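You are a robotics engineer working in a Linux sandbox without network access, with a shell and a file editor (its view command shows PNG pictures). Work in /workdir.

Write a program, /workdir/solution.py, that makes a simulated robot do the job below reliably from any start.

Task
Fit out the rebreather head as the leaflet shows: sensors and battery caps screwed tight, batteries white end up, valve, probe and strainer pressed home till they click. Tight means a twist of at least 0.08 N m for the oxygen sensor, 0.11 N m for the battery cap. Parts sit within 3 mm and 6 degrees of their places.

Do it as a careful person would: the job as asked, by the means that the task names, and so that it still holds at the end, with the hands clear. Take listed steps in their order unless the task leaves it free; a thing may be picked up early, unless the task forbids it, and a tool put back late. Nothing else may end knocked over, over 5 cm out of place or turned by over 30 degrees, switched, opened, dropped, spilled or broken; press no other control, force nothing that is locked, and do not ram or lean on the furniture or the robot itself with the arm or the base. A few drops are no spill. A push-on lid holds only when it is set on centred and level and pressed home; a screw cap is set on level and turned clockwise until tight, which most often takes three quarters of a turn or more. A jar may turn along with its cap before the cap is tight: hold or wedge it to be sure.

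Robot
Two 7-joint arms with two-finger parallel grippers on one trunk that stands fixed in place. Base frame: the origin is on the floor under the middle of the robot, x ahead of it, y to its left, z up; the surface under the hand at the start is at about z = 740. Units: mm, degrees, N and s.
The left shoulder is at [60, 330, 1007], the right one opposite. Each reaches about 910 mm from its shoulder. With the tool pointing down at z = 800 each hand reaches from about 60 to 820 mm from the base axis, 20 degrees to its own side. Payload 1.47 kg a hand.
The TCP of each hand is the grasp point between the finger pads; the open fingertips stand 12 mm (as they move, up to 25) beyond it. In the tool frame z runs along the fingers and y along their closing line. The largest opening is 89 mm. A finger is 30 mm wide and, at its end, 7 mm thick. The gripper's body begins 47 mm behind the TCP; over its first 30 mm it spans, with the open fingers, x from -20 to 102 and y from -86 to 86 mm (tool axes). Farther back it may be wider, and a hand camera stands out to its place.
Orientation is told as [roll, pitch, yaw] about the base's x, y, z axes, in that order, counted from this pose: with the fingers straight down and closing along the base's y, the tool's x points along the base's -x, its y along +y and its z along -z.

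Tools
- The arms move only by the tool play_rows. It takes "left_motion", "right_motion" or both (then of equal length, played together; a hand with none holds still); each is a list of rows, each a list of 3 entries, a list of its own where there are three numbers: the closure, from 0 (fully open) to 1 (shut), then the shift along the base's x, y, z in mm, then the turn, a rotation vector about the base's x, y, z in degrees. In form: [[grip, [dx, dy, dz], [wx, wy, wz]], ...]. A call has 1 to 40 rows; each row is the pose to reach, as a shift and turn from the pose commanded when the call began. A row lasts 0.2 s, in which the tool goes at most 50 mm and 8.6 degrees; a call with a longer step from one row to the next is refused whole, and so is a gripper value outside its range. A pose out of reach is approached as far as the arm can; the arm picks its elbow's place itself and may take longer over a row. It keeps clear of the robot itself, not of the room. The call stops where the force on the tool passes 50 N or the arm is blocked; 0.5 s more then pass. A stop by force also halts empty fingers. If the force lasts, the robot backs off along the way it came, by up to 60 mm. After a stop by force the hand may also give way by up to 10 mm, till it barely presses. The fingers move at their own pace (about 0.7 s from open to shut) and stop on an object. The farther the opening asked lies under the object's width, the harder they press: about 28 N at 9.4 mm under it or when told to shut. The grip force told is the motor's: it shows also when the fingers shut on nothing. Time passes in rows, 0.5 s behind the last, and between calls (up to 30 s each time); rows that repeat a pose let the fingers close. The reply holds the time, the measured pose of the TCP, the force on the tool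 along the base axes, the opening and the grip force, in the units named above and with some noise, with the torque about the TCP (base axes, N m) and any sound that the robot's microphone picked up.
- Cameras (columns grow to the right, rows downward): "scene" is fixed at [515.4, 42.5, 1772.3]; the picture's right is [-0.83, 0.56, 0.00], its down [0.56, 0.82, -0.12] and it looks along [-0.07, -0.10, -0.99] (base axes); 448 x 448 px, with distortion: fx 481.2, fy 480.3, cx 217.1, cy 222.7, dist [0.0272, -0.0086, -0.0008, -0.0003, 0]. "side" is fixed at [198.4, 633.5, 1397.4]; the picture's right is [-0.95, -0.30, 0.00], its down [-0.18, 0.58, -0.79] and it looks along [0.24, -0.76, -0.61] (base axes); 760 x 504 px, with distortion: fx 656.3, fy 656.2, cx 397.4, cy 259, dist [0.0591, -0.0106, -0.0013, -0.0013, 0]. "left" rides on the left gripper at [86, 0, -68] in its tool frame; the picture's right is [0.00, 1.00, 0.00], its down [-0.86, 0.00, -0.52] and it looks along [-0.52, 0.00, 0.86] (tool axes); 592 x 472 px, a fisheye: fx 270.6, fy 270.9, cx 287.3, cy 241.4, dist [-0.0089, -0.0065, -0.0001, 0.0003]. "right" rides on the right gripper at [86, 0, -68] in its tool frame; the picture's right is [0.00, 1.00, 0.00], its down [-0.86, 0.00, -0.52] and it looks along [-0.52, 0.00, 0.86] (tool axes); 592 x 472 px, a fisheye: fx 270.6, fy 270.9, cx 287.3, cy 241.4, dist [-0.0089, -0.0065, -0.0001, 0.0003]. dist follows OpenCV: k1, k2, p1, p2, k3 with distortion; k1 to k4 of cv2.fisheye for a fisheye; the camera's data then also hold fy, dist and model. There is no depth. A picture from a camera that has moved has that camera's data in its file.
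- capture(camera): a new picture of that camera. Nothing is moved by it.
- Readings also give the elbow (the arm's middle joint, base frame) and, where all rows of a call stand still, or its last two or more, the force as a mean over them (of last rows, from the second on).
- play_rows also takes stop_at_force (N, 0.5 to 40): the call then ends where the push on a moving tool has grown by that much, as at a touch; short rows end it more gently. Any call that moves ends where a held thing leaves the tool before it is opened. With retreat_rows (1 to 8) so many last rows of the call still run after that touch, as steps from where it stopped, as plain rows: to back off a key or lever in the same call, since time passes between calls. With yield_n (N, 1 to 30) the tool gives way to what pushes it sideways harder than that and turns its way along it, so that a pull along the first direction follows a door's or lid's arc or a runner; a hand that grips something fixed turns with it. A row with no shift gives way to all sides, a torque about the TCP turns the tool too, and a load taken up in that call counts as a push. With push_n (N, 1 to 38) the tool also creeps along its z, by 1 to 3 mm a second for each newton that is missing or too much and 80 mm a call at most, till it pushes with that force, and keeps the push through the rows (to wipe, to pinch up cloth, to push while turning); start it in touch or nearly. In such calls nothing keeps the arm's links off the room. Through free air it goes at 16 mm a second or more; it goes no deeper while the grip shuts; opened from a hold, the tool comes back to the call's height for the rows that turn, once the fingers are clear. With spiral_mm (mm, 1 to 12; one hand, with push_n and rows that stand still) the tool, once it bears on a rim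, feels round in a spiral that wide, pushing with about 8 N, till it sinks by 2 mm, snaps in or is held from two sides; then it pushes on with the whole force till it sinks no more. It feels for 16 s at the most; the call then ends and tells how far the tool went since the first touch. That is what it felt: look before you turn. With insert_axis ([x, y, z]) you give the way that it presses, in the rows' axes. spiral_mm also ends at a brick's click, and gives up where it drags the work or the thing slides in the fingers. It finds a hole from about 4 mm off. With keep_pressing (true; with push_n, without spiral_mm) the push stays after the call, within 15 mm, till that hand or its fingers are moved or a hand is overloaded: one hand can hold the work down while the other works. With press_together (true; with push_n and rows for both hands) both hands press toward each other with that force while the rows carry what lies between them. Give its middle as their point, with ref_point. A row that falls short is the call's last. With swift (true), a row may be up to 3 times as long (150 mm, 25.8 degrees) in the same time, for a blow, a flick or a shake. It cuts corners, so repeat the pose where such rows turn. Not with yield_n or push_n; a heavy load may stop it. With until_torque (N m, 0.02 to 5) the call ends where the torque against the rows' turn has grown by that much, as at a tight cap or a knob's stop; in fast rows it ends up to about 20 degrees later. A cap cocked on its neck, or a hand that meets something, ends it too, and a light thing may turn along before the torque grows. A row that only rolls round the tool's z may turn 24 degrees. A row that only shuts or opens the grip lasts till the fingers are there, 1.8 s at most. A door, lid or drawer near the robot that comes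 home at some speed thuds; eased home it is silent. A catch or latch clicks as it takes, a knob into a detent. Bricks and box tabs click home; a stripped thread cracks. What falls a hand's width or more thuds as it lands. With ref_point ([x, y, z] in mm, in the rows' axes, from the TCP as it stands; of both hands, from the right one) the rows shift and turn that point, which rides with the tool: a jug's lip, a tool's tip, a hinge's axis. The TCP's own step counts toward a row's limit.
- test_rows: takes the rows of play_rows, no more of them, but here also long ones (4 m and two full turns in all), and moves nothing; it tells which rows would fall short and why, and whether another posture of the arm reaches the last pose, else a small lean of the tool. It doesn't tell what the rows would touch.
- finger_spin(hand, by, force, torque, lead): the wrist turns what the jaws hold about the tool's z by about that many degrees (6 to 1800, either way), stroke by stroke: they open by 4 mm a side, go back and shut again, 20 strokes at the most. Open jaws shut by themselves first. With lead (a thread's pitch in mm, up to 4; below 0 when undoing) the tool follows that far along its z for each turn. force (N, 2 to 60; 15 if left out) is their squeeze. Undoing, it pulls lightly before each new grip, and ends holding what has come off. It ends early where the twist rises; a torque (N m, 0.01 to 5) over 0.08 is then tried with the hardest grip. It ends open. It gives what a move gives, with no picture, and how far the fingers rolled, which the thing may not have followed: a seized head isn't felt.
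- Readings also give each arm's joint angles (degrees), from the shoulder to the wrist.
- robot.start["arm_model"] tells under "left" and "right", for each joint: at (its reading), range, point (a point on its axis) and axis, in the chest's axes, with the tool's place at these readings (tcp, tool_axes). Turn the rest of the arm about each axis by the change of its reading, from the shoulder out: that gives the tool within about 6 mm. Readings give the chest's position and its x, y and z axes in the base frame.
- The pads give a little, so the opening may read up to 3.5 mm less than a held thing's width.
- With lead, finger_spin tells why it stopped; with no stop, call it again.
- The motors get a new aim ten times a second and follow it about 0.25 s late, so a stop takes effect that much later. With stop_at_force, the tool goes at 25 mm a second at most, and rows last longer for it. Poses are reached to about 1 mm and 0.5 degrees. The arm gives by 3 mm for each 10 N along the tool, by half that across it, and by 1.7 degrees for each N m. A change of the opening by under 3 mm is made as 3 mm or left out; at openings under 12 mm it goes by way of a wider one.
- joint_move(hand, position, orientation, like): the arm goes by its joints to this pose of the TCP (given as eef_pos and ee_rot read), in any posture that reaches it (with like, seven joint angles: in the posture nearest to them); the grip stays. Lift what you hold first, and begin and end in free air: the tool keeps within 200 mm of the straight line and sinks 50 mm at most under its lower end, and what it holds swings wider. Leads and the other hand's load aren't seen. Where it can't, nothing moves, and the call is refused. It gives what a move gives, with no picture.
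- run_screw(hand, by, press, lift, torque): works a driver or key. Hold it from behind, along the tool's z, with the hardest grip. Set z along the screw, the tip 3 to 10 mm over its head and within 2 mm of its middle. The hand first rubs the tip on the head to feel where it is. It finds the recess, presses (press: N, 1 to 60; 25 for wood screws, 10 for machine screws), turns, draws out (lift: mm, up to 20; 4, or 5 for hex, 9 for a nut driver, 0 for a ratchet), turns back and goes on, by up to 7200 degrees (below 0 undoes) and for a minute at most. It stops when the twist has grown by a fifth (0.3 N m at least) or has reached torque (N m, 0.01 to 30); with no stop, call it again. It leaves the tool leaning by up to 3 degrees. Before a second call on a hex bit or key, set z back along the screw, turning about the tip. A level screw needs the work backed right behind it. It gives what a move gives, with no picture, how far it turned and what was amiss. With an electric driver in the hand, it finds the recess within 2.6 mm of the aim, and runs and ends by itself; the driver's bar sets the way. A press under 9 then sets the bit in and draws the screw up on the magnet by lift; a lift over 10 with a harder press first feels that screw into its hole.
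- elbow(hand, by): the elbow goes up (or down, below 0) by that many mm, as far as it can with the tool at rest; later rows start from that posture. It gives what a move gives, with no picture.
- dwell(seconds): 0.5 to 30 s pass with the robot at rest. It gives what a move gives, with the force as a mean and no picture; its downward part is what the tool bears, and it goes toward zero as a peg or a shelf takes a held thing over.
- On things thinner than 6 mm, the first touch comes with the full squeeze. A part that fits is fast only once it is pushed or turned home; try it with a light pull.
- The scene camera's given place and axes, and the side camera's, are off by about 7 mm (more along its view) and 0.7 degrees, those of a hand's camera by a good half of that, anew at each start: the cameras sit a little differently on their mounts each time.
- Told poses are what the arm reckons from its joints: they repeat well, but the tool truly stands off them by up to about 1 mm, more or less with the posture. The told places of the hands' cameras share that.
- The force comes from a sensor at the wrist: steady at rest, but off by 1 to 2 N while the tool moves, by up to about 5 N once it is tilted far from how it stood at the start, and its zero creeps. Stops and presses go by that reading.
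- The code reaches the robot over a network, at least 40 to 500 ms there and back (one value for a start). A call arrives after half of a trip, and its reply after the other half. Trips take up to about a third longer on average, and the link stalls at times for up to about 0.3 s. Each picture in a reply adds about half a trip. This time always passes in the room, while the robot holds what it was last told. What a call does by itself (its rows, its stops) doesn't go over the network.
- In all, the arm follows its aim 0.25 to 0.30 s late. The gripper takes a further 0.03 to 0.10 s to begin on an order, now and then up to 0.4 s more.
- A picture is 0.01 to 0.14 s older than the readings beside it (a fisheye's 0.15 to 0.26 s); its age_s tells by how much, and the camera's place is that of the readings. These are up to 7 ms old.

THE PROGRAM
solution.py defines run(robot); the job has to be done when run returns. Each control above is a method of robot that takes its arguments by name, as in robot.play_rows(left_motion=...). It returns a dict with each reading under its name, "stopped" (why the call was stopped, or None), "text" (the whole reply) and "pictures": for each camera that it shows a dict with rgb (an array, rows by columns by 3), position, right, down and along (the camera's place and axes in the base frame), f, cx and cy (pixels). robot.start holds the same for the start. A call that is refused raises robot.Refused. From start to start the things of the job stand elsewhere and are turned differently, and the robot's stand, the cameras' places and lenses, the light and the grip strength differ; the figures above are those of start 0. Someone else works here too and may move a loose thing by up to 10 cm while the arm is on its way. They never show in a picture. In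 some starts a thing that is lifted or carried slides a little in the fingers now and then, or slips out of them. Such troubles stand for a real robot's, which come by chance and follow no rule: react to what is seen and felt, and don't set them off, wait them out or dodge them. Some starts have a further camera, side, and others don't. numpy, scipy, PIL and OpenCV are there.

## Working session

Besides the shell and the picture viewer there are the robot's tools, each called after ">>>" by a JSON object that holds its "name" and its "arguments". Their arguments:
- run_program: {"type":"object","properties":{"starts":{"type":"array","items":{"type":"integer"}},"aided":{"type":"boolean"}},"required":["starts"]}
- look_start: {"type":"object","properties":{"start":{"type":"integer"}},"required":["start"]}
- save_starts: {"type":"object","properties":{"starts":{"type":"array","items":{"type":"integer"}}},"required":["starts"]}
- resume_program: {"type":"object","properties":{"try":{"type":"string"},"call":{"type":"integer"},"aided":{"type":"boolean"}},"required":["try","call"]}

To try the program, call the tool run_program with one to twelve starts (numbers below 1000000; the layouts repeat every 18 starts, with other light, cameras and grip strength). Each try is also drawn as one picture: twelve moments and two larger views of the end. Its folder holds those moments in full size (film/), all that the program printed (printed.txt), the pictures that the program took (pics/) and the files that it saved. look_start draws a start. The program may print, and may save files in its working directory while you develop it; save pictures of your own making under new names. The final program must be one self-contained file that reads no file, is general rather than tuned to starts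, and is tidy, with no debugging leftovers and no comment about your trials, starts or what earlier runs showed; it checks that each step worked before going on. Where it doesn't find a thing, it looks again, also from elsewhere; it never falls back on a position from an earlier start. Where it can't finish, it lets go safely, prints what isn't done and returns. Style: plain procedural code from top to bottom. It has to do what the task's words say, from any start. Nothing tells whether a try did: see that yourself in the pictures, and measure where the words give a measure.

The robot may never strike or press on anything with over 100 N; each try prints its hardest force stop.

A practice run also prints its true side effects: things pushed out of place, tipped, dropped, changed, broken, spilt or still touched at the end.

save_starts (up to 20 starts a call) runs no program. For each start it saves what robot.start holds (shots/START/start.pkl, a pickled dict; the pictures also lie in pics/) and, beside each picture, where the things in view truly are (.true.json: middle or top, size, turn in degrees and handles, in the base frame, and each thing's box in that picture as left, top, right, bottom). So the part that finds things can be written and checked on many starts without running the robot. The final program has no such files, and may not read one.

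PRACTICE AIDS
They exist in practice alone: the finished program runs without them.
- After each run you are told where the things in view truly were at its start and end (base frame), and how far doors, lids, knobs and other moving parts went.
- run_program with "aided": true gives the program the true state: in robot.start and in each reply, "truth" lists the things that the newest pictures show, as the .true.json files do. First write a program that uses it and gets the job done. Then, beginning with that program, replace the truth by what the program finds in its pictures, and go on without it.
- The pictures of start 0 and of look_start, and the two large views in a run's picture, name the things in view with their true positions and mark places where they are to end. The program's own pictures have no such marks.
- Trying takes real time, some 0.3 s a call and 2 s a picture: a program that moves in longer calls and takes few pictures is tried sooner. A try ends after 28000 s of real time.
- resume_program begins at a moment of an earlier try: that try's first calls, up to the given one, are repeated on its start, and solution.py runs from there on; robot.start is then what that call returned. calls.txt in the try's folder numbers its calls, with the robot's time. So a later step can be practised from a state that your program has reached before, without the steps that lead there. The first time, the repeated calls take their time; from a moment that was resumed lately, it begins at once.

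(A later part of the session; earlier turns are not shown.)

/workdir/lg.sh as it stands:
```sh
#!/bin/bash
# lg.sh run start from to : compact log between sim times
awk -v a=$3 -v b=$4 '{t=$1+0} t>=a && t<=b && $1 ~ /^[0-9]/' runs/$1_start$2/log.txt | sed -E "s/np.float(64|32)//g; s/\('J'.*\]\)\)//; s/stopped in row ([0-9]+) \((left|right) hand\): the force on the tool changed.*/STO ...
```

```bash
cd /workdir && ./lg.sh 019 64 60 210 200 | grep -v "look" | cut -c1-200
```

```text
 60.7 . l 8 {swift: True} [620.3, 205.8, 975.5] [-0.2, 11.8, 167.4] F [0.2, -0.1, 0.1] w 88.8 
 60.7 . r 8 {swift: True} [622.8, -169.9, 974.9] [0.0, 11.9, -164.1] F [0.0, -0.1, 0.1] w 88.8 
 60.7 > reset_posture [left]
 61.5 . l 1 [620.3, 205.7, 975.5] [-0.2, 11.8, 167.4] F [0.2, -0.2, 0.0] w 88.8 
 62.6 . l 2 [619.6, 205.5, 1020.9] [-0.2, 11.9, 167.4] F [0.1, 0.0, 0.0] w 88.8 
 65.6 . joint_ l 0 {position: [620.8216760263149, 205.8435286087255, 1021.1077759350702], orientation: [6.742775924702655e-13, 11.999999999999991, 167.48183012971316], like: [12.479532488122604, 20.0,
 67.5 . l 6 {swift: True} [620.6, 205.9, 976.3] [0.2, 12.1, 167.6] F [0.2, 0.1, 0.0] w 88.8 
 70.2 . l 9 {swift: True} [528.8, 356.2, 976.1] [0.3, 12.2, -176.7] F [0.3, -0.3, 0.2] w 88.8 
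 70.2 . r 9 {swift: True} [530.6, -320.9, 975.4] [-0.2, 11.7, -178.8] F [0.2, -0.2, 0.1] w 88.8 
 70.2 < find_board [554.4 20.3 740. 0. ]
 70.2 < find_board [554.4 20.3 740. 0. ]
 70.2 < find_leaflet [726.6 25.3 740. -3.5]
 70.2 < find_loose_parts 
 70.2 < plan ((9.8), (right, array([ 534.1, -127.6, 760. ]), hold p[ 0. 0. 30.1] pitch 0.0 roll 0.0 e-1.00))
 70.2 > pick [right]
 102.8 . l 9 {swift: True} [369.9, 499.4, 996.9] [0.1, 0.1, -151.6] F [0.2, 0.1, -0.2] w 88.8 
 105.7 . r 9 {swift: True} [533.8, -127.8, 873.2] [0.1, 0.1, -125.2] F [0.2, 0.1, 0.1] w 54.0 
 110.1 . r 18 {swift: True} [563.1, -150.7, 817.3] [1.6, 38.9, -35.1] F [0.0, 0.2, 0.1] w 54.0 
 110.1 < inspect strainer c[ 534.2 -128. 759.5] a[0.0, 0.0, 1.0] e0.87 c1.00 err [0.2 0. 0.5] tilt 0.0/0
 117.1 . r 27 {swift: True} [505.7, -103.1, 815.7] [0.1, 40.1, 139.1] F [0.2, 0.1, 0.1] w 54.0 
 117.1 grasp hold p[-1.9 0. 16.4] pitch -140.0 roll 0.0 e-1.00 lean 40
 117.1 > close_on [right]
 119.8 . r 10 {stop_at_force: 5} [527.4, -121.8, 781.7] [0.0, 40.1, 139.1] F [0.1, 0.1, 0.3] w 54.0 
 120.8 . r 1 [527.4, -121.8, 781.8] [0.0, 40.1, 139.1] F [0.2, 0.0, 0.2] w 37.2 
 122.0 . r 3 [514.9, -110.9, 801.0] [0.1, 40.1, 139.1] F [0.3, 0.0, 0.3] w 37.2 foot 46.5 
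 122.0 > hand_over [right]
 127.7 . r 21 {swift: True} [524.5, -191.7, 914.4] [0.5, -70.0, 89.5] F [0.1, -0.3, 0.3] w 37.2 
 131.8 . l 17 {swift: True} [524.5, -91.3, 940.8] [69.9, -0.1, 180.0] F [1.2, 1.6, -0.3] w 54.0 
 133.1 . l 2 [524.4, -119.2, 931.6] [69.9, -0.1, 179.9] F [1.3, 1.4, 0.3] w 54.0 
 133.1 grasp hold p[ 0. 0. 30.1] pitch 0.0 roll 0.0 e-1.00 lean 70
 133.1 > close_on [left]
 135.3 . l 8 {stop_at_force: 5} [524.0, -147.3, 921.0] [69.9, -0.1, 180.0] F [1.2, 1.5, -0.3] w 54.0 
 137.1 . l 1 [524.3, -147.0, 920.8] [69.8, -0.1, 180.0] F [0.9, 1.3, -0.3] w 36.8 
 138.1 . r 1 [524.4, -191.6, 914.4] [0.5, -70.0, 89.6] F [0.2, -0.4, 0.4] w 54.4 
 139.4 . r 3 [524.6, -248.0, 935.5] [0.3, -70.0, 89.6] F [0.1, -0.1, 0.4] w 54.4 
 143.0 . r 15 {swift: True} [370.3, -499.9, 997.1] [0.2, -0.1, 151.1] F [0.1, -0.1, 0.2] w 54.4 
 143.0 > put_down [left]
 146.8 . l 14 {swift: True} [484.5, 90.5, 806.6] [0.2, 0.1, 150.0] F [0.2, 0.3, -0.4] w 36.8 
 149.2 . l 9 {stop_at_force: 3} [484.5, 90.1, 781.7] [0.2, 0.1, 150.0] F [0.3, 0.3, 0.1] w 36.8 foot 10.6 STOP9
 150.2 . l 1 [484.5, 90.1, 781.6] [0.1, 0.1, 150.0] F [0.2, 0.4, -0.5] w 44.8 
 151.2 . l 2 [484.2, 90.4, 826.3] [0.1, 0.2, 150.0] F [0.6, 0.5, -0.4] w 44.8 
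 151.2 > survey [strainer]
 154.9 . l 15 {swift: True} [370.2, 500.1, 996.6] [-0.4, -0.1, -151.2] F [0.4, 0.8, -0.4] w 88.8 
 156.7 . r 6 {swift: True} [370.2, -499.8, 996.9] [0.2, -0.1, 151.1] F [0.1, -0.2, 0.1] w 88.8 
 159.8 . l 12 {swift: True} [463.4, 175.7, 975.9] [-0.1, 11.8, 159.1] F [0.7, 0.5, -0.1] w 88.8 
 159.8 . r 12 {swift: True} [466.7, -139.8, 975.3] [0.2, 11.9, -154.9] F [0.2, -0.1, 0.2] w 88.8 
 162.3 . l 8 {swift: True} [621.2, 205.7, 976.3] [-0.1, 12.1, 167.3] F [1.0, 0.4, -0.2] w 88.8 
 162.3 . r 8 {swift: True} [623.3, -169.7, 975.8] [0.0, 11.9, -164.2] F [0.2, 0.0, 0.2] w 88.8 
 165.1 . l 9 {swift: True} [529.1, 356.9, 975.8] [0.0, 11.6, -176.9] F [0.7, 0.3, -0.3] w 88.8 
 165.1 . r 9 {swift: True} [530.1, -321.2, 975.6] [0.1, 12.2, -178.7] F [0.2, -0.2, 0.1] w 88.8 
 165.1 < fit_head ((0.97), head [579.7 20.5 739.8 0.1] true )
 165.1 < seen_in_place (strainer, np.False_)
 165.1 < find_loose_parts 
 165.1 < plan ((0.2), (right, array([484. , 90. , 760.1]), None))
 165.1 > pick [right]
 182.5 . l 9 {swift: True} [369.7, 499.8, 996.6] [0.1, 0.1, -151.4] F [0.7, 0.5, -0.5] w 88.8 
 185.8 . r 13 {swift: True} [483.8, 89.8, 873.0] [-0.1, 0.1, -110.7] F [0.2, -0.1, 0.0] w 54.0 
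 189.6 . r 15 {swift: True} [481.6, 88.4, 826.6] [-1.8, 0.8, 159.3] F [0.3, -0.1, 0.2] w 54.0 
 189.6 < inspect strainer c[484.4 90.1 759.5] a[-0.0, -0.0, 1.0] e0.89 c0.97 err [0.4 0.1 0.5] tilt 0.0/180
 193.2 . r 10 {swift: True} [484.3, 90.4, 826.2] [0.1, -0.1, 150.8] F [0.1, -0.1, 0.3] w 54.0 
 193.2 grasp hold p[ 0. 0. 30.1] pitch 0.0 roll 0.0 e-1.00 lean 0
 193.2 > close_on [right]
 196.0 . r 11 {stop_at_force: 5} [484.6, 90.1, 781.0] [0.1, -0.1, 150.8] F [0.1, -0.2, 0.3] w 54.0 
 197.6 . r 1 [484.6, 90.1, 781.2] [0.1, -0.1, 150.8] F [0.2, -0.2, 0.4] w 36.8 
 199.0 . r 3 [484.3, 90.1, 806.1] [0.1, -0.1, 150.8] F [0.3, -0.1, 0.1] w 36.8 foot 36.1 
 199.0 > put_down [right]
 203.2 . r 16 {swift: True} [524.7, -129.3, 806.4] [0.1, -0.2, -160.1] F [0.2, 0.0, 0.1] w 36.8 
 205.6 . r 9 {stop_at_force: 3} [524.3, -129.5, 781.0] [0.2, -0.2, -160.1] F [0.4, 0.0, 0.7] w 36.8 foot 11.0 STOP9
 206.6 . r 1 [524.2, -129.5, 780.9] [0.2, -0.2, -160.1] F [0.1, -0.1, 0.4] w 44.8 
 207.6 . r 2 [523.9, -129.6, 826.2] [0.2, -0.1, -160.2] F [0.1, 0.0, 0.2] w 44.8 
 207.6 END {} rss 253
```

```bash
cd /workdir && for s in 60 62; do ./lg.sh 019 $s 85 210 200 | grep -v "look" | tail -22| cut -c1-200; echo; done; ./lg.sh 019 59 100 430 200 | grep -v "look\|fit_head\|swift" | cut -c1-200 | head -70
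```

```text
 101.9 . l 12 {swift: True} [369.9, 500.1, 997.2] [0.2, -0.2, -151.2] F [0.1, 0.3, 0.1] w 88.9 
 104.7 . r 10 {swift: True} [700.2, -274.9, 872.8] [-0.1, 0.0, 179.2] F [0.0, 0.5, -0.1] w 53.9 
 109.3 . r 18 {swift: True} [698.0, -312.5, 817.3] [-1.9, -39.4, 89.2] F [-0.6, 0.5, 0.6] w 53.9 
 109.3 < inspect strainer c[ 700.9 -275.1 759.5] a[-0.0, -0.0, 1.0] e0.53 c0.59 err [78.9 -4.1 0.5] tilt 0.0/0
 115.3 . r 22 {swift: True} [688.0, -310.8, 816.4] [-0.3, 39.7, -109.9] F [-0.9, 0.3, 0.7] w 53.9 
 115.3 grasp hold p[-1.9 0. 16.4] pitch -140.0 roll 0.0 e-1.00 lean 40
 115.3 > close_on [right]
 118.3 . r 11 {stop_at_force: 5} [697.8, -283.3, 782.0] [0.0, 40.2, -109.8] F [-1.2, 0.1, 0.6] w 53.9 
 119.6 . r 1 [697.7, -283.4, 782.0] [-0.1, 40.2, -109.8] F [-1.1, 0.1, 0.7] w 0.0 
 120.9 . r 1 [697.7, -283.4, 782.0] [-0.1, 40.2, -109.8] F [-1.3, 0.3, 0.5] w 53.9 
 122.0 . r 2 [687.6, -310.9, 816.4] [-0.4, 39.7, -110.1] F [-1.3, 0.8, 0.5] w 54.2 
 122.0 ! close_on the right hand missed the strainer
 122.0 ! pick the right hand missed the strainer
 122.0 END {} rss 255

 111.1 . l 10 {swift: True} [370.0, 500.0, 996.6] [0.2, 0.1, -151.5] F [0.0, -0.3, -0.2] w 88.9 
 114.9 . r 13 {swift: True} [444.2, 12.0, 872.3] [-0.1, 0.1, -166.4] F [0.2, -0.1, -0.3] w 46.4 
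 120.2 . r 18 {swift: True} [435.4, 49.1, 823.7] [0.3, -40.3, -76.3] F [0.0, -0.1, 0.4] w 46.4 
 120.2 < inspect tube c[444.8 12.4 791. ] a[-0.0, 0.0, 1.0] e0.83 c0.84 err [-0.2 0.4 0. ] tilt 0.0/0
 125.1 . r 12 {swift: True} [439.9, 50.4, 823.8] [-0.1, -40.0, -82.8] F [0.1, -0.1, 0.2] w 46.4 
 125.1 grasp hold p[-34.1 0. -25.9] pitch 140.0 roll 0.0 e-1.00 lean 40
 125.1 > close_on [right]
 128.3 . r 11 {stop_at_force: 5} [443.9, 21.2, 788.8] [-0.1, -40.0, -82.8] F [-0.2, 0.0, -0.1] w 46.4 
 130.3 . r 1 [444.0, 21.3, 788.9] [-0.1, -40.0, -82.8] F [-0.1, 0.1, 0.1] w 41.3 
 131.6 . r 1 [444.0, 21.3, 788.9] [-0.1, -40.0, -82.8] F [-0.1, 0.0, 0.2] w 46.4 
 133.0 . r 2 [439.2, 50.4, 823.8] [-0.1, -39.9, -82.8] F [0.1, 0.0, -0.1] w 46.0 
 133.0 ! close_on the right hand missed the tube
 133.0 ! pick the right hand missed the tube
 133.0 END {} rss 257

 119.4 < inspect battery c[ 479.4 -108.8 783.5] a[-0.0, -0.0, 1.0] e0.82 c0.93 err [0.4 0.2 0.5] tilt 0.0/0
 125.3 grasp hold p[21.2 0. -6.8] pitch -140.0 roll 0.0 e-1.00 lean 40
 125.3 > close_on [left]
 128.3 . l 10 {stop_at_force: 5} [483.2, -98.1, 796.8] [0.2, 39.9, 72.1] F [0.3, 0.1, 0.2] w 33.6 
 129.8 . l 1 [483.3, -98.1, 797.2] [0.1, 39.9, 72.1] F [0.4, 0.2, 0.7] w 18.5 
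 131.4 . l 3 [488.5, -81.7, 816.5] [0.2, 39.9, 72.1] F [-0.2, -0.1, -0.4] w 18.5 foot 95.0 
 131.4 > hand_over [left]
 144.6 . r 2 [575.1, 58.9, 931.2] [-69.9, -0.2, -179.9] F [0.3, -0.5, 0.1] w 33.9 
 144.6 grasp hold p[ 0. 0. 79.] pitch 0.0 roll 0.0 e-1.00 lean 70
 144.6 > close_on [right]
 146.9 . r 7 {stop_at_force: 5} [574.8, 87.1, 920.0] [-70.5, 0.0, -179.9] F [0.0, -0.5, 0.0] w 33.9 
 148.3 . r 1 [574.9, 86.8, 919.9] [-70.5, 0.0, -179.9] F [0.1, -0.5, 0.0] w 18.5 
 149.6 . l 1 [574.5, 147.5, 911.1] [-0.2, -70.0, -89.7] F [0.4, 0.2, -0.1] w 33.9 
 151.2 . l 3 [574.1, 203.1, 931.2] [-0.2, -70.0, -89.7] F [0.2, -0.2, 0.6] w 33.9 
 155.2 > put_down [right]
 162.4 . r 9 {stop_at_force: 3} [495.3, -130.9, 829.8] [-0.5, -0.1, -159.8] F [0.0, -0.7, 0.5] w 18.5 foot 10.6 STOP9
 163.7 . r 1 [495.3, -130.9, 829.7] [-0.5, -0.2, -159.8] F [0.1, -0.3, -0.3] w 25.2 
 165.1 . r 2 [495.7, -131.5, 874.5] [-0.5, -0.1, -159.8] F [-0.2, -0.4, -0.1] w 25.2 
 165.1 > survey [left battery]
 182.9 < seen_in_place (left battery, np.False_)
 182.9 < find_loose_parts 
 182.9 > fill [left battery]
 182.9 < plan ((0.3), (right, array([ 493.7, -131.1, 794.3]), None))
 182.9 > pick [right]
 211.6 < inspect battery c[ 494. -130.7 793.4] a[0.0, 0.0, 1.0] e0.70 c0.87 err [ 0. 0.3 10.4] tilt 0.0/180
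 215.1 grasp hold p[ 0. 0. 79.] pitch 0.0 roll 0.0 e-1.00 lean 0
 215.1 > close_on [right]
 218.2 . r 11 {stop_at_force: 5} [494.0, -130.0, 839.7] [-0.2, -0.1, -157.0] F [-0.1, -0.1, -0.4] w 33.6 
 219.7 . r 1 [494.4, -130.3, 840.5] [-0.2, 0.0, -157.0] F [0.3, 0.0, 0.8] w 0.0 
 221.3 . r 1 [494.0, -130.5, 840.2] [-0.2, 0.0, -157.0] F [-0.2, -0.2, 0.1] w 33.9 
 222.6 . r 2 [494.1, -131.7, 884.4] [-0.2, 0.0, -157.0] F [-0.3, -0.2, -0.7] w 33.9 
 222.6 ! close_on the right hand missed the battery
 222.6 ! pick the right hand missed the battery
 222.6 ! fill the right hand missed the battery
 222.6 > survey [left battery]
 240.5 < seen_in_place (left battery, np.False_)
 240.5 < find_loose_parts 
 240.5 > fill [left battery]
 240.5 < plan ((3.8), (left, array([ 433. , -201.2, 750.5]), hold p[ 0. 0. 79.] pitch 0.0 roll 0.0 e-1.00))
 240.5 > pick [left]
 269.2 < inspect battery c[ 433. -201. 750.5] a[-1.0, 0.05, -0.0] e0.82 c0.94 err [ 1. -0. 1.5] tilt 90.0/90
 273.8 grasp hold p[33. 0. 18.5] pitch -90.0 roll 0.0 e-1.00 lean 0
 273.8 > close_on [left]
 276.9 . l 11 {stop_at_force: 5} [432.2, -201.9, 769.1] [0.0, 0.0, 177.0] F [-0.3, 0.2, 0.8] w 33.6 
 278.3 . l 1 [432.3, -201.8, 769.3] [0.0, 0.0, 177.0] F [-0.4, 0.3, 0.9] w 17.9 
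 279.8 . l 3 [432.7, -200.8, 793.5] [0.0, 0.0, 177.0] F [-0.5, 0.2, -0.1] w 17.9 foot 34.5 
 279.8 > hand_over [left]
 288.9 < follow_side_hold (hold p[33.2 0. 18.8] pitch -90.0 roll 0.1 e-1.00, err [0.6 1.9 0. ] tilt 45.1/45)
 291.7 . r 2 [574.8, 69.6, 947.1] [-45.0, -0.1, -179.9] F [0.0, -0.7, 0.2] w 33.6 
 291.7 grasp hold p[ 0. 0. 79.] pitch 0.0 roll 0.0 e-1.00 lean 45
 291.7 > close_on [right]
 294.1 . r 7 {stop_at_force: 5} [574.8, 89.9, 925.8] [-45.0, -0.1, -179.9] F [0.1, -0.3, -0.3] w 33.6 
 295.4 . r 1 [575.0, 89.1, 925.6] [-44.9, -0.2, -180.0] F [0.3, -1.6, -0.2] w 17.9 
 296.7 . l 1 [574.8, 135.5, 907.4] [0.0, -45.0, -90.0] F [0.1, 0.6, 0.3] w 33.9 
 298.3 . l 3 [574.6, 177.7, 950.0] [0.1, -45.0, -90.1] F [0.2, 0.3, 0.3] w 33.9 
 298.3 > set_in [right, left battery]
 304.6 < follow_top_hold (hold p[-0.6 0.2 78.8] pitch 0.3 roll 0.0 e0.72, err [ 0.1 -0.8 -0.6] tilt 0.4/0)
 307.3 . r 5 [658.4, -26.2, 935.7] [-0.2, 0.1, -150.2] F [-0.2, -0.2, -0.8] w 17.9 foot 116.7 [-0.3 -0.1] 
 307.3 < follow_top_hold (hold p[-0.6 0.2 78.8] pitch 0.2 roll -0.0 e0.72, err [ 0.1 -0.4 -1.6] tilt 0.2/0)
 309.9 . r 4 [658.2, -26.3, 927.4] [-0.2, 0.1, -150.2] F [-0.2, 0.0, -0.7] w 17.9 foot 108.5 [-0.6 -0.1] 
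 316.2 . r 27 {stop_at_force: 4} [658.8, -25.8, 868.7] [-0.2, 0.1, -150.2] F [0.2, -0.1, 0.2] w 17.9 foot 49.8 [ 0.2 -0.3] STOP27
 317.6 . r 1 [658.7, -25.8, 868.6] [-0.2, 0.1, -150.2] F [-0.1, -0.3, -0.3] w 25.2 
 319.7 . r 6 [658.6, -25.5, 898.9] [-0.2, 0.1, -150.2] F [0.0, 0.1, -0.2] w 25.2 
 319.7 < seen_in_place (left battery, np.True_)
 319.7 > fill [right battery]
 319.7 < plan (inf, (left, array([ 548.5, -139.3, 760.5]), None))
 319.7 > rearrange [battery]
 319.7 > pick [left]
 342.0 < inspect battery c[ 549. -139.3 759.9] a[-0.67, 0.74, 0.0] e0.82 c0.96 err [ 1. -1.3 -0.1] tilt 90.0/90
 348.4 grasp hold p[ 6. 32.5 12.7] pitch -0.0 roll -90.0 e-1.00 lean 0
```

```bash
cd /workdir && ls && wc -l src/* && cat build.sh && cat src/a_base.py src/b_data.py src/c_shapes.py
```

```text
__pycache__
ba_head.py
build.sh
cal005.pkl
calib0.pkl
caprows.pkl
caps.pkl
cases011.pkl
dbg.py
dbg_battery.pkl
dbg_probe.pkl
dbg_sensor.pkl
dbg_tube.pkl
dbg_valve.pkl
dev.py
dev_survey.py
devwrap.py
e1.py
e2.py
e3.py
e4.py
e5.py
e6.py
e7.py
e8.py
ed.py
ev.py
exp.py
exp2.py
exp3.py
groups011.pkl
lg.sh
m_motion_old.py
mem.log
mk_loose.py
mk_truth.py
mock.py
mt.py
mt2.py
off.py
p1.py
p2.py
p3.py
pics
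ps.log
resume.json
resume.py
rl.py
rs.py
runs
rworlds.pkl
shots
solution.py
src
st.py
start0
t1.py
t2.py
t3.py
t4.py
t5.py
t6.py
t7.py
t8.py
t9.py
tilted.pkl
tools_cam.py
tools_mont.py
tools_truth.py
truth_parts.pkl
u1.py
u10.pkl
u10.py
u11.py
u12.py
u13.py
u14.py
u15.py
u16.py
u17.py
u18.py
u19.py
u2.py
u20.py
u21.py
u22.py
u23.py
u24.py
u25.py
u26.py
u27.py
u28.py
u29.py
u3.py
u30.py
u31.py
u32.py
u33.py
u34.py
u35.py
u36.py
u37.py
u38.py
u39.py
u4.py
u40.py
u41.py
u42.py
u43.py
u44.py
u5.py
u6.py
u7.py
u8.py
u9.py
v
worlds.pkl
x1.py
  103 src/a_base.py
  124 src/b_data.py
  255 src/c_shapes.py
  241 src/d_motion.py
  211 src/e_camera.py
  151 src/f_scene.py
  208 src/g_parts.py
  200 src/h_plan.py
  189 src/i_looking.py
  299 src/j_tasks.py
 1981 total
#!/bin/bash
# build.sh [dev]: concatenates src/*.py into solution.py; with dev, appends the logging wrapper
cd /workdir
python3 - "$@" <<'P'
import glob,sys
parts=[open(f).read().strip('\n') for f in sorted(glob.glob('src/*.py'))]
s=parts[0]+'\n\n\n'+'\n\n\n'.join(parts[1:])+'\n'
for extra in sys.argv[1:]: s+='\n\n'+open(extra).read()
open('solution.py','w').write(s)
P
python3 -c "compile(open('/workdir/solution.py').read(),'s','exec')" && wc -l solution.py
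"""Fits out the rebreather head in the order of its leaflet.

The hand cameras are calibrated on the head itself. Each part is found by its colour and its
outline, taken by the top (a lying one by way of the other hand), set into its socket under a
force guard, and then screwed tight or pressed home. All poses are (position, axes) pairs.
"""

import functools
import itertools

import cv2
import numpy as np
from scipy.spatial.transform import Rotation

HANDS = ("left", "right")
SIDE = {"left": 1, "right": -1}
AHEAD, LEFT, UP = np.eye(3)
TOOL_DOWN = np.diag([-1.0, 1.0, -1.0])
FULL_OPENING = 88.8
FLANGE = 247

world = {}


class Setback(Exception):
    """A step did not go as it should."""


def unit(v):
    v = np.asarray(v, float)
    return v / (np.linalg.norm(v, axis=-1, keepdims=True) + 1e-12)


def length(v):
    return np.linalg.norm(v, axis=-1)


def dot(a, b):
    return np.sum(a * b, axis=-1, keepdims=True)


def across(v, axis):
    """The part of v that is square to a unit axis."""
    return v - axis * dot(v, axis)


def angle(a, b):
    return np.degrees(np.arccos(np.clip(dot(unit(a), unit(b))[..., 0], -1, 1)))


def turn(vector):
    """Rotation matrix of a rotation vector in degrees."""
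    return Rotation.from_rotvec(np.array(vector, float), degrees=True).as_matrix()


def turn_vector(matrix):
    return Rotation.from_matrix(matrix).as_rotvec(degrees=True)


def swing(a, b):
    """Shortest rotation vector that takes direction a to direction b."""
    return unit(np.cross(a, b)) * angle(a, b)


def frame(z, x):
    """Axes with the given z, and x as near as possible to the given one."""
    z = unit(z)
    x = unit(across(np.asarray(x, float), z))
    return np.stack([x, np.cross(z, x), z], axis=-1)


def heading(degrees):
    a = np.radians(degrees)
    return np.stack([np.cos(a), np.sin(a), np.zeros_like(a)], axis=-1)


def spread(low, high, step):
    """The middles of equal pieces of a range."""
    count = max(1, round((high - low) / step))
    return low + (np.arange(count) + 0.5) * (high - low) / count


def marks(low, high, step):
    """Evenly spaced values from one end of a range to the other."""
    return np.linspace(low, high, int(np.ceil((high - low) / step)) + 1)


def grid(xs, ys, zs):
    return np.stack(np.meshgrid(xs, ys, zs), axis=-1).reshape(-1, 3).astype(float)


def placed(points, position, axes):
    """Points of a body in the outer frame, for one pose of it or for many."""
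    return position[..., None, :] + points @ np.swapaxes(axes, -1, -2)


def standing(points, spot):
    """The same for a body that stands level at a spot: x, y, z and heading."""
    return spot[:3] + np.asarray(points, float) @ turn(spot[3] * UP).T


def other(hand):
    return HANDS[hand == "left"]
TABLE_Z = 740.0
BOARD_HALF, BOARD_HEIGHT, BOARD_BORDER = np.array([140.0, 280.0]), 11.0, 4.0
BOARD_COLOUR = np.array([0.72, 0.90, 1.0])
HEAD_RADIUS, HEAD_HEIGHT = 88.0, 53.0
HEAD_ON_BOARD = np.array([25.0, 0.0, 0.0])
LEAFLET_HALF, LEAFLET_LENGTH, LEAFLET_SLOPE = 211.0, 306.0, np.array([0.5, 0.0, 0.866])

# Holders and rests in the board's frame: x, y, height over the board, radius.
HOLDERS = [(-85, y, 9, 12.7) for y in (122, 183.5, 245)] + [(-90, y, 18, 14) for y in (-125, -183)]
HOLDERS += [(-85, -243, 11, 10), (60, -245, 18, 8)] + [(x, y, 12, 5.5) for x in (-29, -20, -10, -1) for y in (167, 223)]

# Sockets in the head's frame: x, y, height of the rim over the table, outer and inner radius.
SOCKETS = {
    "left sensor": (-42, 56, 61, 13.7, 8.7),
    "middle sensor": (-42, 0, 61, 13.7, 8.7),
    "right sensor": (-42, -56, 61, 13.7, 8.7),
    "valve": (66, 22, 65, 10.7, 5.5),
    "probe": (66, -24, 65, 7.8, 3.2),
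    "left battery": (28, 54, 103, 11.7, 9.8),
    "right battery": (28, -54, 103, 11.7, 9.8),
    "tube": (12, 0, 67, 19.8, 15.9),
}

# Places of the parts in the leaflet's order: kind, socket, and the heights of the part's foot over
# the table when it bears on the rim, when it is set in, and when it is home.
PLACES = {
    "left sensor": ("sensor", "left sensor", 61, 56, 53),
    "middle sensor": ("sensor", "middle sensor", 61, 56, 53),
    "right sensor": ("sensor", "right sensor", 61, 56, 53),
    "contact bar": ("bar", "middle sensor", 105, 93, 93),
    "valve": ("valve", "valve", 65, 53, 53),
    "probe": ("probe", "probe", 65, 53, 53),
    "left battery": ("battery", "left battery", 103, 51, 51),
    "right battery": ("battery", "right battery", 103, 51, 51),
    "left cap": ("cap", "left battery", 103, 96, 93),
    "right cap": ("cap", "right battery", 103, 96, 93),
    "tube": ("tube", "tube", 67, 51, 51),
    "sleeve": ("sleeve", "tube", 131, 71, 71),
    "strainer": ("strainer", "tube", 131, 119, 119),
}
TORQUES = {"sensor": 0.17, "cap": 0.22}
THREAD_LEAD = 1.0
PRESSES = ("valve", "probe", "strainer")

# Round parts as stacks of cylinders from the foot up: from, to, radius, colour.
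STACKS = {
    "sleeve": [(0, 36, 25, "yellow")],
    "cap": [(0, 28, 16.3, "red")],
    "probe": [(0, 12, 2.5, "steel"), (12, 49, 7.5, "orange")],
    "sensor": [(0, 8.3, 7.8, "white"), (8.3, 31, 14.6, "white"), (31, 41, 14.2, "teal"), (41, 52, 2.8, "brass")],
    "strainer": [(0, 17, 19, "blue")],
    "battery": [(0, 55, 9, "blue"), (55, 65, 9, "white")],
    "valve": [(0, 12, 5, "brass"), (12, 20, 10.4, "brass"), (20, 49.7, 12.3, "dark"), (49.7, 53, 4.6, "brass")],
    "tube": [(0, 16, 15, "grey"), (16, 20, 21, "grey"), (20, 80, 15, "grey")],
}
BAR_HALF = np.array([12.0, 70.0, 5.0])

# Radius of the opening in the foot and in the top.
BORES = {"cap": (12.5, 0), "tube": (12, 12), "sleeve": (16, 16), "strainer": (15.5, 0)}

# The colours that give parts away, and how far over the foot they lie; the plainest come first.
KEY_COLOURS = {
    "green": {"bar": 5},
    "yellow": {"sleeve": 18},
    "red": {"cap": 14},
    "orange": {"probe": 30},
    "teal": {"sensor": 37},
    "blue": {"strainer": 8, "battery": 27},
    "brass": {"valve": 14},
    "grey": {"tube": 40},
}

# Where the fingers take a part: from, to, its width there, and how far they reach over its top.
GRIPS = {
    "sensor": (8, 41, 29, 11),
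    "bar": (0, 10, 24, 8),
    "valve": (20, 50, 25, 12),
    "probe": (12, 49, 15, 13),
    "battery": (0, 65, 18, 11),
    "cap": (0, 28, 33, 12),
    "tube": (20, 80, 30, 18),
    "sleeve": (0, 36, 50, 11),
    "strainer": (0, 17, 38, 11),
}

# Where the fingers take a part by its thin end: the middle of the pads, and the width there.
STUBS = {"sensor": (59.5, 5.4), "probe": (-5.5, 5), "valve": (-5.5, 10)}

# Ranges of hue, saturation and brightness in a picture that is balanced on the board.
COLOURS = {
    "green": ((135, 162), (0.3, 1), (0.15, 2)),
    "yellow": ((42, 62), (0.5, 1), (0.25, 3)),
    "brass": ((38, 64), (0.3, 1), (0.25, 3)),
    "orange": ((14, 32), (0.5, 1), (0.4, 3)),
    "red": ((-12, 8), (0.45, 1), (0.12, 3)),
    "teal": ((174, 192), (0.44, 1), (0.2, 2)),
    "blue": ((212, 238), (0.42, 1), (0.2, 3)),
    "board": ((194, 208), (0.22, 0.36), (0.7, 1.4)),
    "grey": ((200, 222), (0.14, 0.215), (0.38, 0.92)),
    "dark": ((-180, 180), (0, 0.35), (0, 0.55)),
    "white": ((-180, 180), (0, 0.14), (0.8, 3)),
    "steel": ((-180, 180), (0, 0.2), (0, 3)),
}

# Outline of a finger as its camera sees it, from the tip of the pad: start, end, outward direction.
FINGER_EDGES = [
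    ((-10, 0, -2.2), (10, 0, -2.2), (0, 0, 1)),
    ((-14.5, 0, -24), (-14.5, 0, -7), (0, -1, 0)),
    ((15, 3.0, -2.0), (15, 5.5, -2.0), (0, 0, 1)),
    ((15, 7.5, -13), (15, 7.5, -4), (0, 1, 0)),
]

APPROACH, TAKING_GAP, RELEASE_GAP = 45, 16, 7
ARM_GIVE = 0.8
ATTEMPTS = 6

# Where the cameras look from, ahead of the head and to either side of it.
SURVEY = [(-50, 130), (110, 170), (20, 340)]

# The same for a part that is not found so, with the cameras' height and the breadth that is searched.
FURTHER_SURVEYS = [
    ([(-100, 150), (-80, 320), (150, 330), (40, 120)], 260, 480),
    ([(-60, 480), (60, 540), (-60, 620)], 320, 850),
]
# Shapes of the parts, the head and the hand


def height(kind):
    return 2 * BAR_HALF[2] if kind == "bar" else STACKS[kind][-1][1]


def middle(part):
    return part["position"] + part["axes"][:, 2] * height(part["kind"]) / 2


def end_for_end(part):
    return dict(part, position=2 * middle(part) - part["position"], axes=part["axes"] * [1, -1, -1])


def in_base(part, position, axes):
    """A part given in some frame, brought out of it."""
    return dict(part, position=position + axes @ part["position"], axes=axes @ part["axes"])


def in_frame(part, position, axes):
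    return dict(part, position=(part["position"] - position) @ axes, axes=axes.T @ part["axes"])


def at_place(place, level):
    """The part of a place with its foot at a height over the table."""
    kind, socket = PLACES[place][:2]
    head = world["head"]
    return dict(kind=kind, position=standing([*SOCKETS[socket][:2], level], head), axes=turn(head[3] * UP))


def fitted_parts():
    return [at_place(place, level) for place, level in world["fitted"].items()]


def held_parts():
    return [in_base(part, *tool(hand)) for hand, part in world["held"].items()]


def stack_skin(stack, bores, step):
    """Patches of a stack's surface, as rows of point, normal, area and colour."""
    rows = []
    radii = [bores[0]] + [section[2] for section in stack] + [bores[1]]
    for i, (low, high, radius, colour) in enumerate(stack):
        bands = spread(low, high, step)
        rings = [(z, radius, 0, (high - low) / len(bands)) for z in bands]
        for z, inner, facing in ((low, radii[i], -1), (high, radii[i + 2], 1)):
            if inner < radius - 1:
                bands = spread(inner, radius, step)
                rings += [(z, r, facing, (radius - inner) / len(bands)) for r in bands]
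        for z, r, facing, breadth in rings:
            spokes = heading(spread(0, 360, min(np.degrees(step / r), 60)) + 7 * z)
            area = 2 * np.pi * r * breadth / len(spokes)
            rows += [(r * s + z * UP, facing * UP if facing else s, area, colour) for s in spokes]
    return rows


@functools.cache
def skin(kind, step=7.0):
    """Points, normals, areas and colours of a part's surface in its own frame."""
    if kind != "bar":
        rows = stack_skin(STACKS[kind], BORES.get(kind, (0, 0)), step)
    else:
        rows = []
        for i, sign in itertools.product(range(3), (-1, 1)):
            spans = [[sign * h] if j == i else spread(-h, h, step) for j, h in enumerate(BAR_HALF)]
            rows += [(p + BAR_HALF[2] * UP, sign * np.eye(3)[i], step**2, "green") for p in grid(*spans)]
    return [np.array(column) for column in zip(*rows)]


@functools.cache
def cylinder_shell(low, high, radius):
    """Points close together on the wall and the top of a cylinder."""
    rings = [(z, radius) for z in marks(low, high, 5)] + [(high, r) for r in np.arange(radius - 6, 0, -6)]
    return np.concatenate([r * heading(spread(0, 360, min(230 / r, 60))) + z * UP for z, r in rings])


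def box_shell(low, high, step):
    points = grid(*(marks(a, b, step) for a, b in zip(low, high)))
    return points[(np.isclose(points, low) | np.isclose(points, high)).any(axis=1)]


def shell(part):
    """Points close together on a part's surface."""
    if part["kind"] == "bar":
        points = box_shell(-BAR_HALF, BAR_HALF, 4) + BAR_HALF[2] * UP
    else:
        points = np.concatenate([cylinder_shell(*section[:3]) for section in STACKS[part["kind"]]])
    return placed(points, part["position"], part["axes"])


def solids(parts, head=True):
    """The given parts and the head as stacks of cylinders, each with its pose."""
    found = []
    for part in parts:
        if part["kind"] == "bar":
            lengthwise = frame(part["axes"][:, 1], part["axes"][:, 0])
            found += [([(-70, 70, 7)], middle(part) + x * part["axes"][:, 0], lengthwise) for x in (-6, 6)]
        else:
            found.append((STACKS[part["kind"]], part["position"], part["axes"]))
    if head:
        found.append(([(BOARD_HEIGHT, HEAD_HEIGHT, HEAD_RADIUS)], world["head"][:3], np.eye(3)))
        for name, (x, y, top, outer, _) in SOCKETS.items():
            stack = [(HEAD_HEIGHT, top, outer)] + [(HEAD_HEIGHT, top - 11, 15)] * ("battery" in name)
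            found.append((stack, standing([x, y, 0], world["head"]), np.eye(3)))
    return found


def distance_to(bodies, points):
    """Distance of points from the nearest of some solids; 0 inside."""
    nearest = np.full(points.shape[:-1], np.inf)
    for stack, position, axes in bodies:
        local = (points - position) @ axes
        for low, high, radius, *_ in stack:
            along = np.maximum(abs(local[..., 2] - (low + high) / 2) - (high - low) / 2, 0)
            nearest = np.minimum(nearest, np.hypot(np.maximum(length(local[..., :2]) - radius, 0), along))
    return nearest


def pierce(stack, eye, points, shrink=0.0):
    """How far along the rays from eye to points each cylinder of a stack is met; inf if it isn't."""
    low, high, radius = (np.array([section[:3] for section in stack]) + np.array([1, -1, -1]) * shrink).T
    rays = (points - eye + 1e-9)[:, None]
    a, b = np.sum(rays[..., :2] ** 2, axis=-1), rays[..., :2] @ eye[:2]
    square = b * b - a * (eye[:2] @ eye[:2] - radius**2)
    root, ends = np.sqrt(abs(square)), np.stack([low - eye[2], high - eye[2]])[:, None] / rays[..., 2]
    enter = np.maximum((-b - root) / a, ends.min(axis=0))
    leave = np.minimum((-b + root) / a, ends.max(axis=0))
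    return np.where((square > 0) & (enter < leave) & (leave > 0), enter, np.inf)


def ground(points):
    """Height of the table, the board or the head's disc under points."""
    board, head = world["board"], world["head"]
    over_board = (abs((points - board[:3]) @ turn(board[3] * UP))[..., :2] < BOARD_HALF).all(axis=-1)
    over_head = length(points[..., :2] - head[:2]) < HEAD_RADIUS - 3
    return TABLE_Z + np.where(over_head, HEAD_HEIGHT, over_board * BOARD_HEIGHT)


@functools.cache
def rims(kind):
    """The circular edges of a round part: points, tangents, outward directions, and which are bores."""
    stack, rows = STACKS[kind], []
    for i, (low, high, radius, _) in enumerate(stack):
        for z, facing in ((low, -1), (high, 1)):
            step = radius - (stack[i + facing][2] if 0 <= i + facing < len(stack) else 0)
            for s in heading(spread(0, 360, 140 / radius)) if step >= 0 else ():
                rounding = 0.25 * (step > 1) * (s + facing * UP)
                rows.append((radius * s + z * UP - rounding, np.cross(UP, s), s + facing * UP, 0))
    for radius, z, facing in zip(BORES.get(kind, ()), (0, height(kind)), (-1, 1)):
        for s in heading(spread(0, 360, 10)) if radius else ():
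            rows.append((radius * s + z * UP, np.cross(UP, s), -s, facing))
    return [np.array(column) for column in zip(*rows)]


def stack_outline(kind, eye):
    """Edges of a round part seen from eye: points, tangents, outward directions, colours in and out."""
    stack = STACKS[kind]
    points, tangents, outward, bore = rims(kind)
    facing = bore * (eye[2] - points[:, 2]) >= 0
    pieces = [(points[facing], tangents[facing], outward[facing])]
    bearing, distance = np.degrees(np.arctan2(eye[1], eye[0])), length(eye[:2])
    for low, high, radius, _ in stack:
        if distance > 1.5 * radius:
            for s in heading(bearing + np.degrees(np.arccos(radius / distance)) * np.array([-1, 1])):
                line = radius * s + spread(low + 0.5, high - 0.5, 2.5)[:, None] * UP
                pieces.append((line, 0 * line + UP, 0 * line + s))
    points, tangents, outward = (np.concatenate(column) for column in zip(*pieces))
    beside = unit(np.cross(points - eye, tangents))
    beside *= np.sign(dot(beside, outward))
    colours = np.array([section[3] for section in stack] + [""])
    hits = [pierce(stack, eye, points + shift * beside) for shift in (-0.9, 0.9)]
    inside, outside = (colours[np.where(np.isinf(t.min(axis=1)), -1, t.argmin(axis=1))] for t in hits)
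    keep = (pierce(stack, eye, points, 0.5).min(axis=1) > 1) & (inside != "")
    return points[keep], tangents[keep], beside[keep], inside[keep], outside[keep]


def bar_outline(eye):
    """The same for the contact bar: its box against the background, and its eyelets."""
    rows, centre, axes = [], BAR_HALF[2] * UP, np.eye(3)
    for i, p, q in itertools.product(range(3), (-1, 1), (-1, 1)):
        a, b = p * axes[i - 1], q * axes[i - 2]
        if sum(normal @ (eye - centre) > abs(normal) @ BAR_HALF for normal in (a, b)) == 1:
            line = centre + (a + b) * BAR_HALF + spread(-BAR_HALF[i], BAR_HALF[i], 3)[:, None] * axes[i]
            rows += [(point, axes[i], a + b, "green", "") for point in line]
    for y, s in itertools.product((-56, 0, 56), heading(spread(0, 360, 20))):
        rows.append((2 * centre + y * LEFT + 7 * s, np.cross(UP, s), -s, "green", "brass"))
    return [np.array(column) for column in zip(*rows)]


def outline(part, eye):
    eye = (eye - part["position"]) @ part["axes"]
    points, tangents, outward, *colours = bar_outline(eye) if part["kind"] == "bar" else stack_outline(part["kind"], eye)
    return placed(points, part["position"], part["axes"]), tangents @ part["axes"].T, outward @ part["axes"].T, *colours


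def fingertip(opening):
    """How far the fingertips stand beyond the TCP."""
    return np.sqrt(55**2 - (opening / 2 - 8.95) ** 2) - 30


def hand_boxes(opening):
    """The hand as boxes in the tool frame: their low and their high corners."""
    half, tip = opening / 2, fingertip(opening)
    finger = [
        ((-15.5, half, tip - 10), (15.5, half + 7.5, tip)),
        ((-15.5, half, tip - 45), (15.5, half + 12.5, tip - 10)),
        ((-14, half, tip - 70), (14, half + 22, tip - 45)),
        ((-8, half, tip - 95), (8, 59 + 0.305 * opening, tip - 57)),
    ]
    mirrored = [((a[0], -b[1], a[2]), (b[0], -a[1], b[2])) for a, b in finger]
    body = [
        ((-29, -53, -100), (29, 53, -46)),
        ((-42, -56, -160), (42, 56, -97)),
        ((-66, -24, -122), (-29, 24, -76)),
        ((68, -19, -103), (112, 19, -61)),
        ((39, -12, -129), (84, 12, -81)),
        ((-54, -54, -290), (54, 54, -160)),
    ]
    boxes = np.array(finger + mirrored + body, float)
    return boxes[:, 0], boxes[:, 1]


@functools.cache
def hand_shell(opening):
    return np.concatenate([box_shell(low, high, 5 if high[2] > -10 else 16) for low, high in zip(*hand_boxes(opening))])


def clearance(points, poses, opening):
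    """The least distance, up to 15 mm, between points and a hand at some poses."""
    low, high = hand_boxes(opening)
    local = np.concatenate([(points - position) @ axes for position, axes in poses])
    local = local[(local[:, 2] < high[0, 2] + 15) & (abs(local[:, 1]) < high[3, 1] + 15) & (abs(local[:, 0]) < 127)]
    gaps = np.maximum(np.maximum(low - local[:, None], local[:, None] - high), 0)
    return np.sqrt(np.einsum("ijk,ijk->ij", gaps, gaps).min(initial=15**2))


def leaflet_shell():
    sheet = grid([0], marks(-LEAFLET_HALF, LEAFLET_HALF, 10), [0]) + marks(0, LEAFLET_LENGTH, 10)[:, None, None] * LEAFLET_SLOPE
    edges = grid(marks(0, 190, 10), (-LEAFLET_HALF, LEAFLET_HALF), marks(0, 260, 10))
    edges = edges[edges[:, 2] < edges[:, 0] * LEAFLET_SLOPE[2] / LEAFLET_SLOPE[0]]
    return standing(np.vstack([sheet.reshape(-1, 3), edges]), world["leaflet"]) - 3 * AHEAD


def obstacles(around, spare=None, radius=200):
    """Points on everything near a spot, except on one part."""
    parts = world["loose"] + fitted_parts()
    clouds = [shell(part) for part in parts if spare is None or (part["position"] != spare["position"]).any()]
    clouds += [cylinder_shell(*section) + position for stack, position, _ in solids([]) for section in stack]
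    for x, y, top, size in HOLDERS:
        clouds.append(standing(cylinder_shell(0, top, size) + [x, y, BOARD_HEIGHT], world["board"]))
    floor = np.vstack([grid(*[marks(-span, span, span / 11)] * 2, [0]) for span in (44, 130)]) + around
    floor[:, 2] = ground(floor) - 2
    points = np.concatenate(clouds + [floor, leaflet_shell()])
    return points[length((points - around)[:, :2]) < radius]
```

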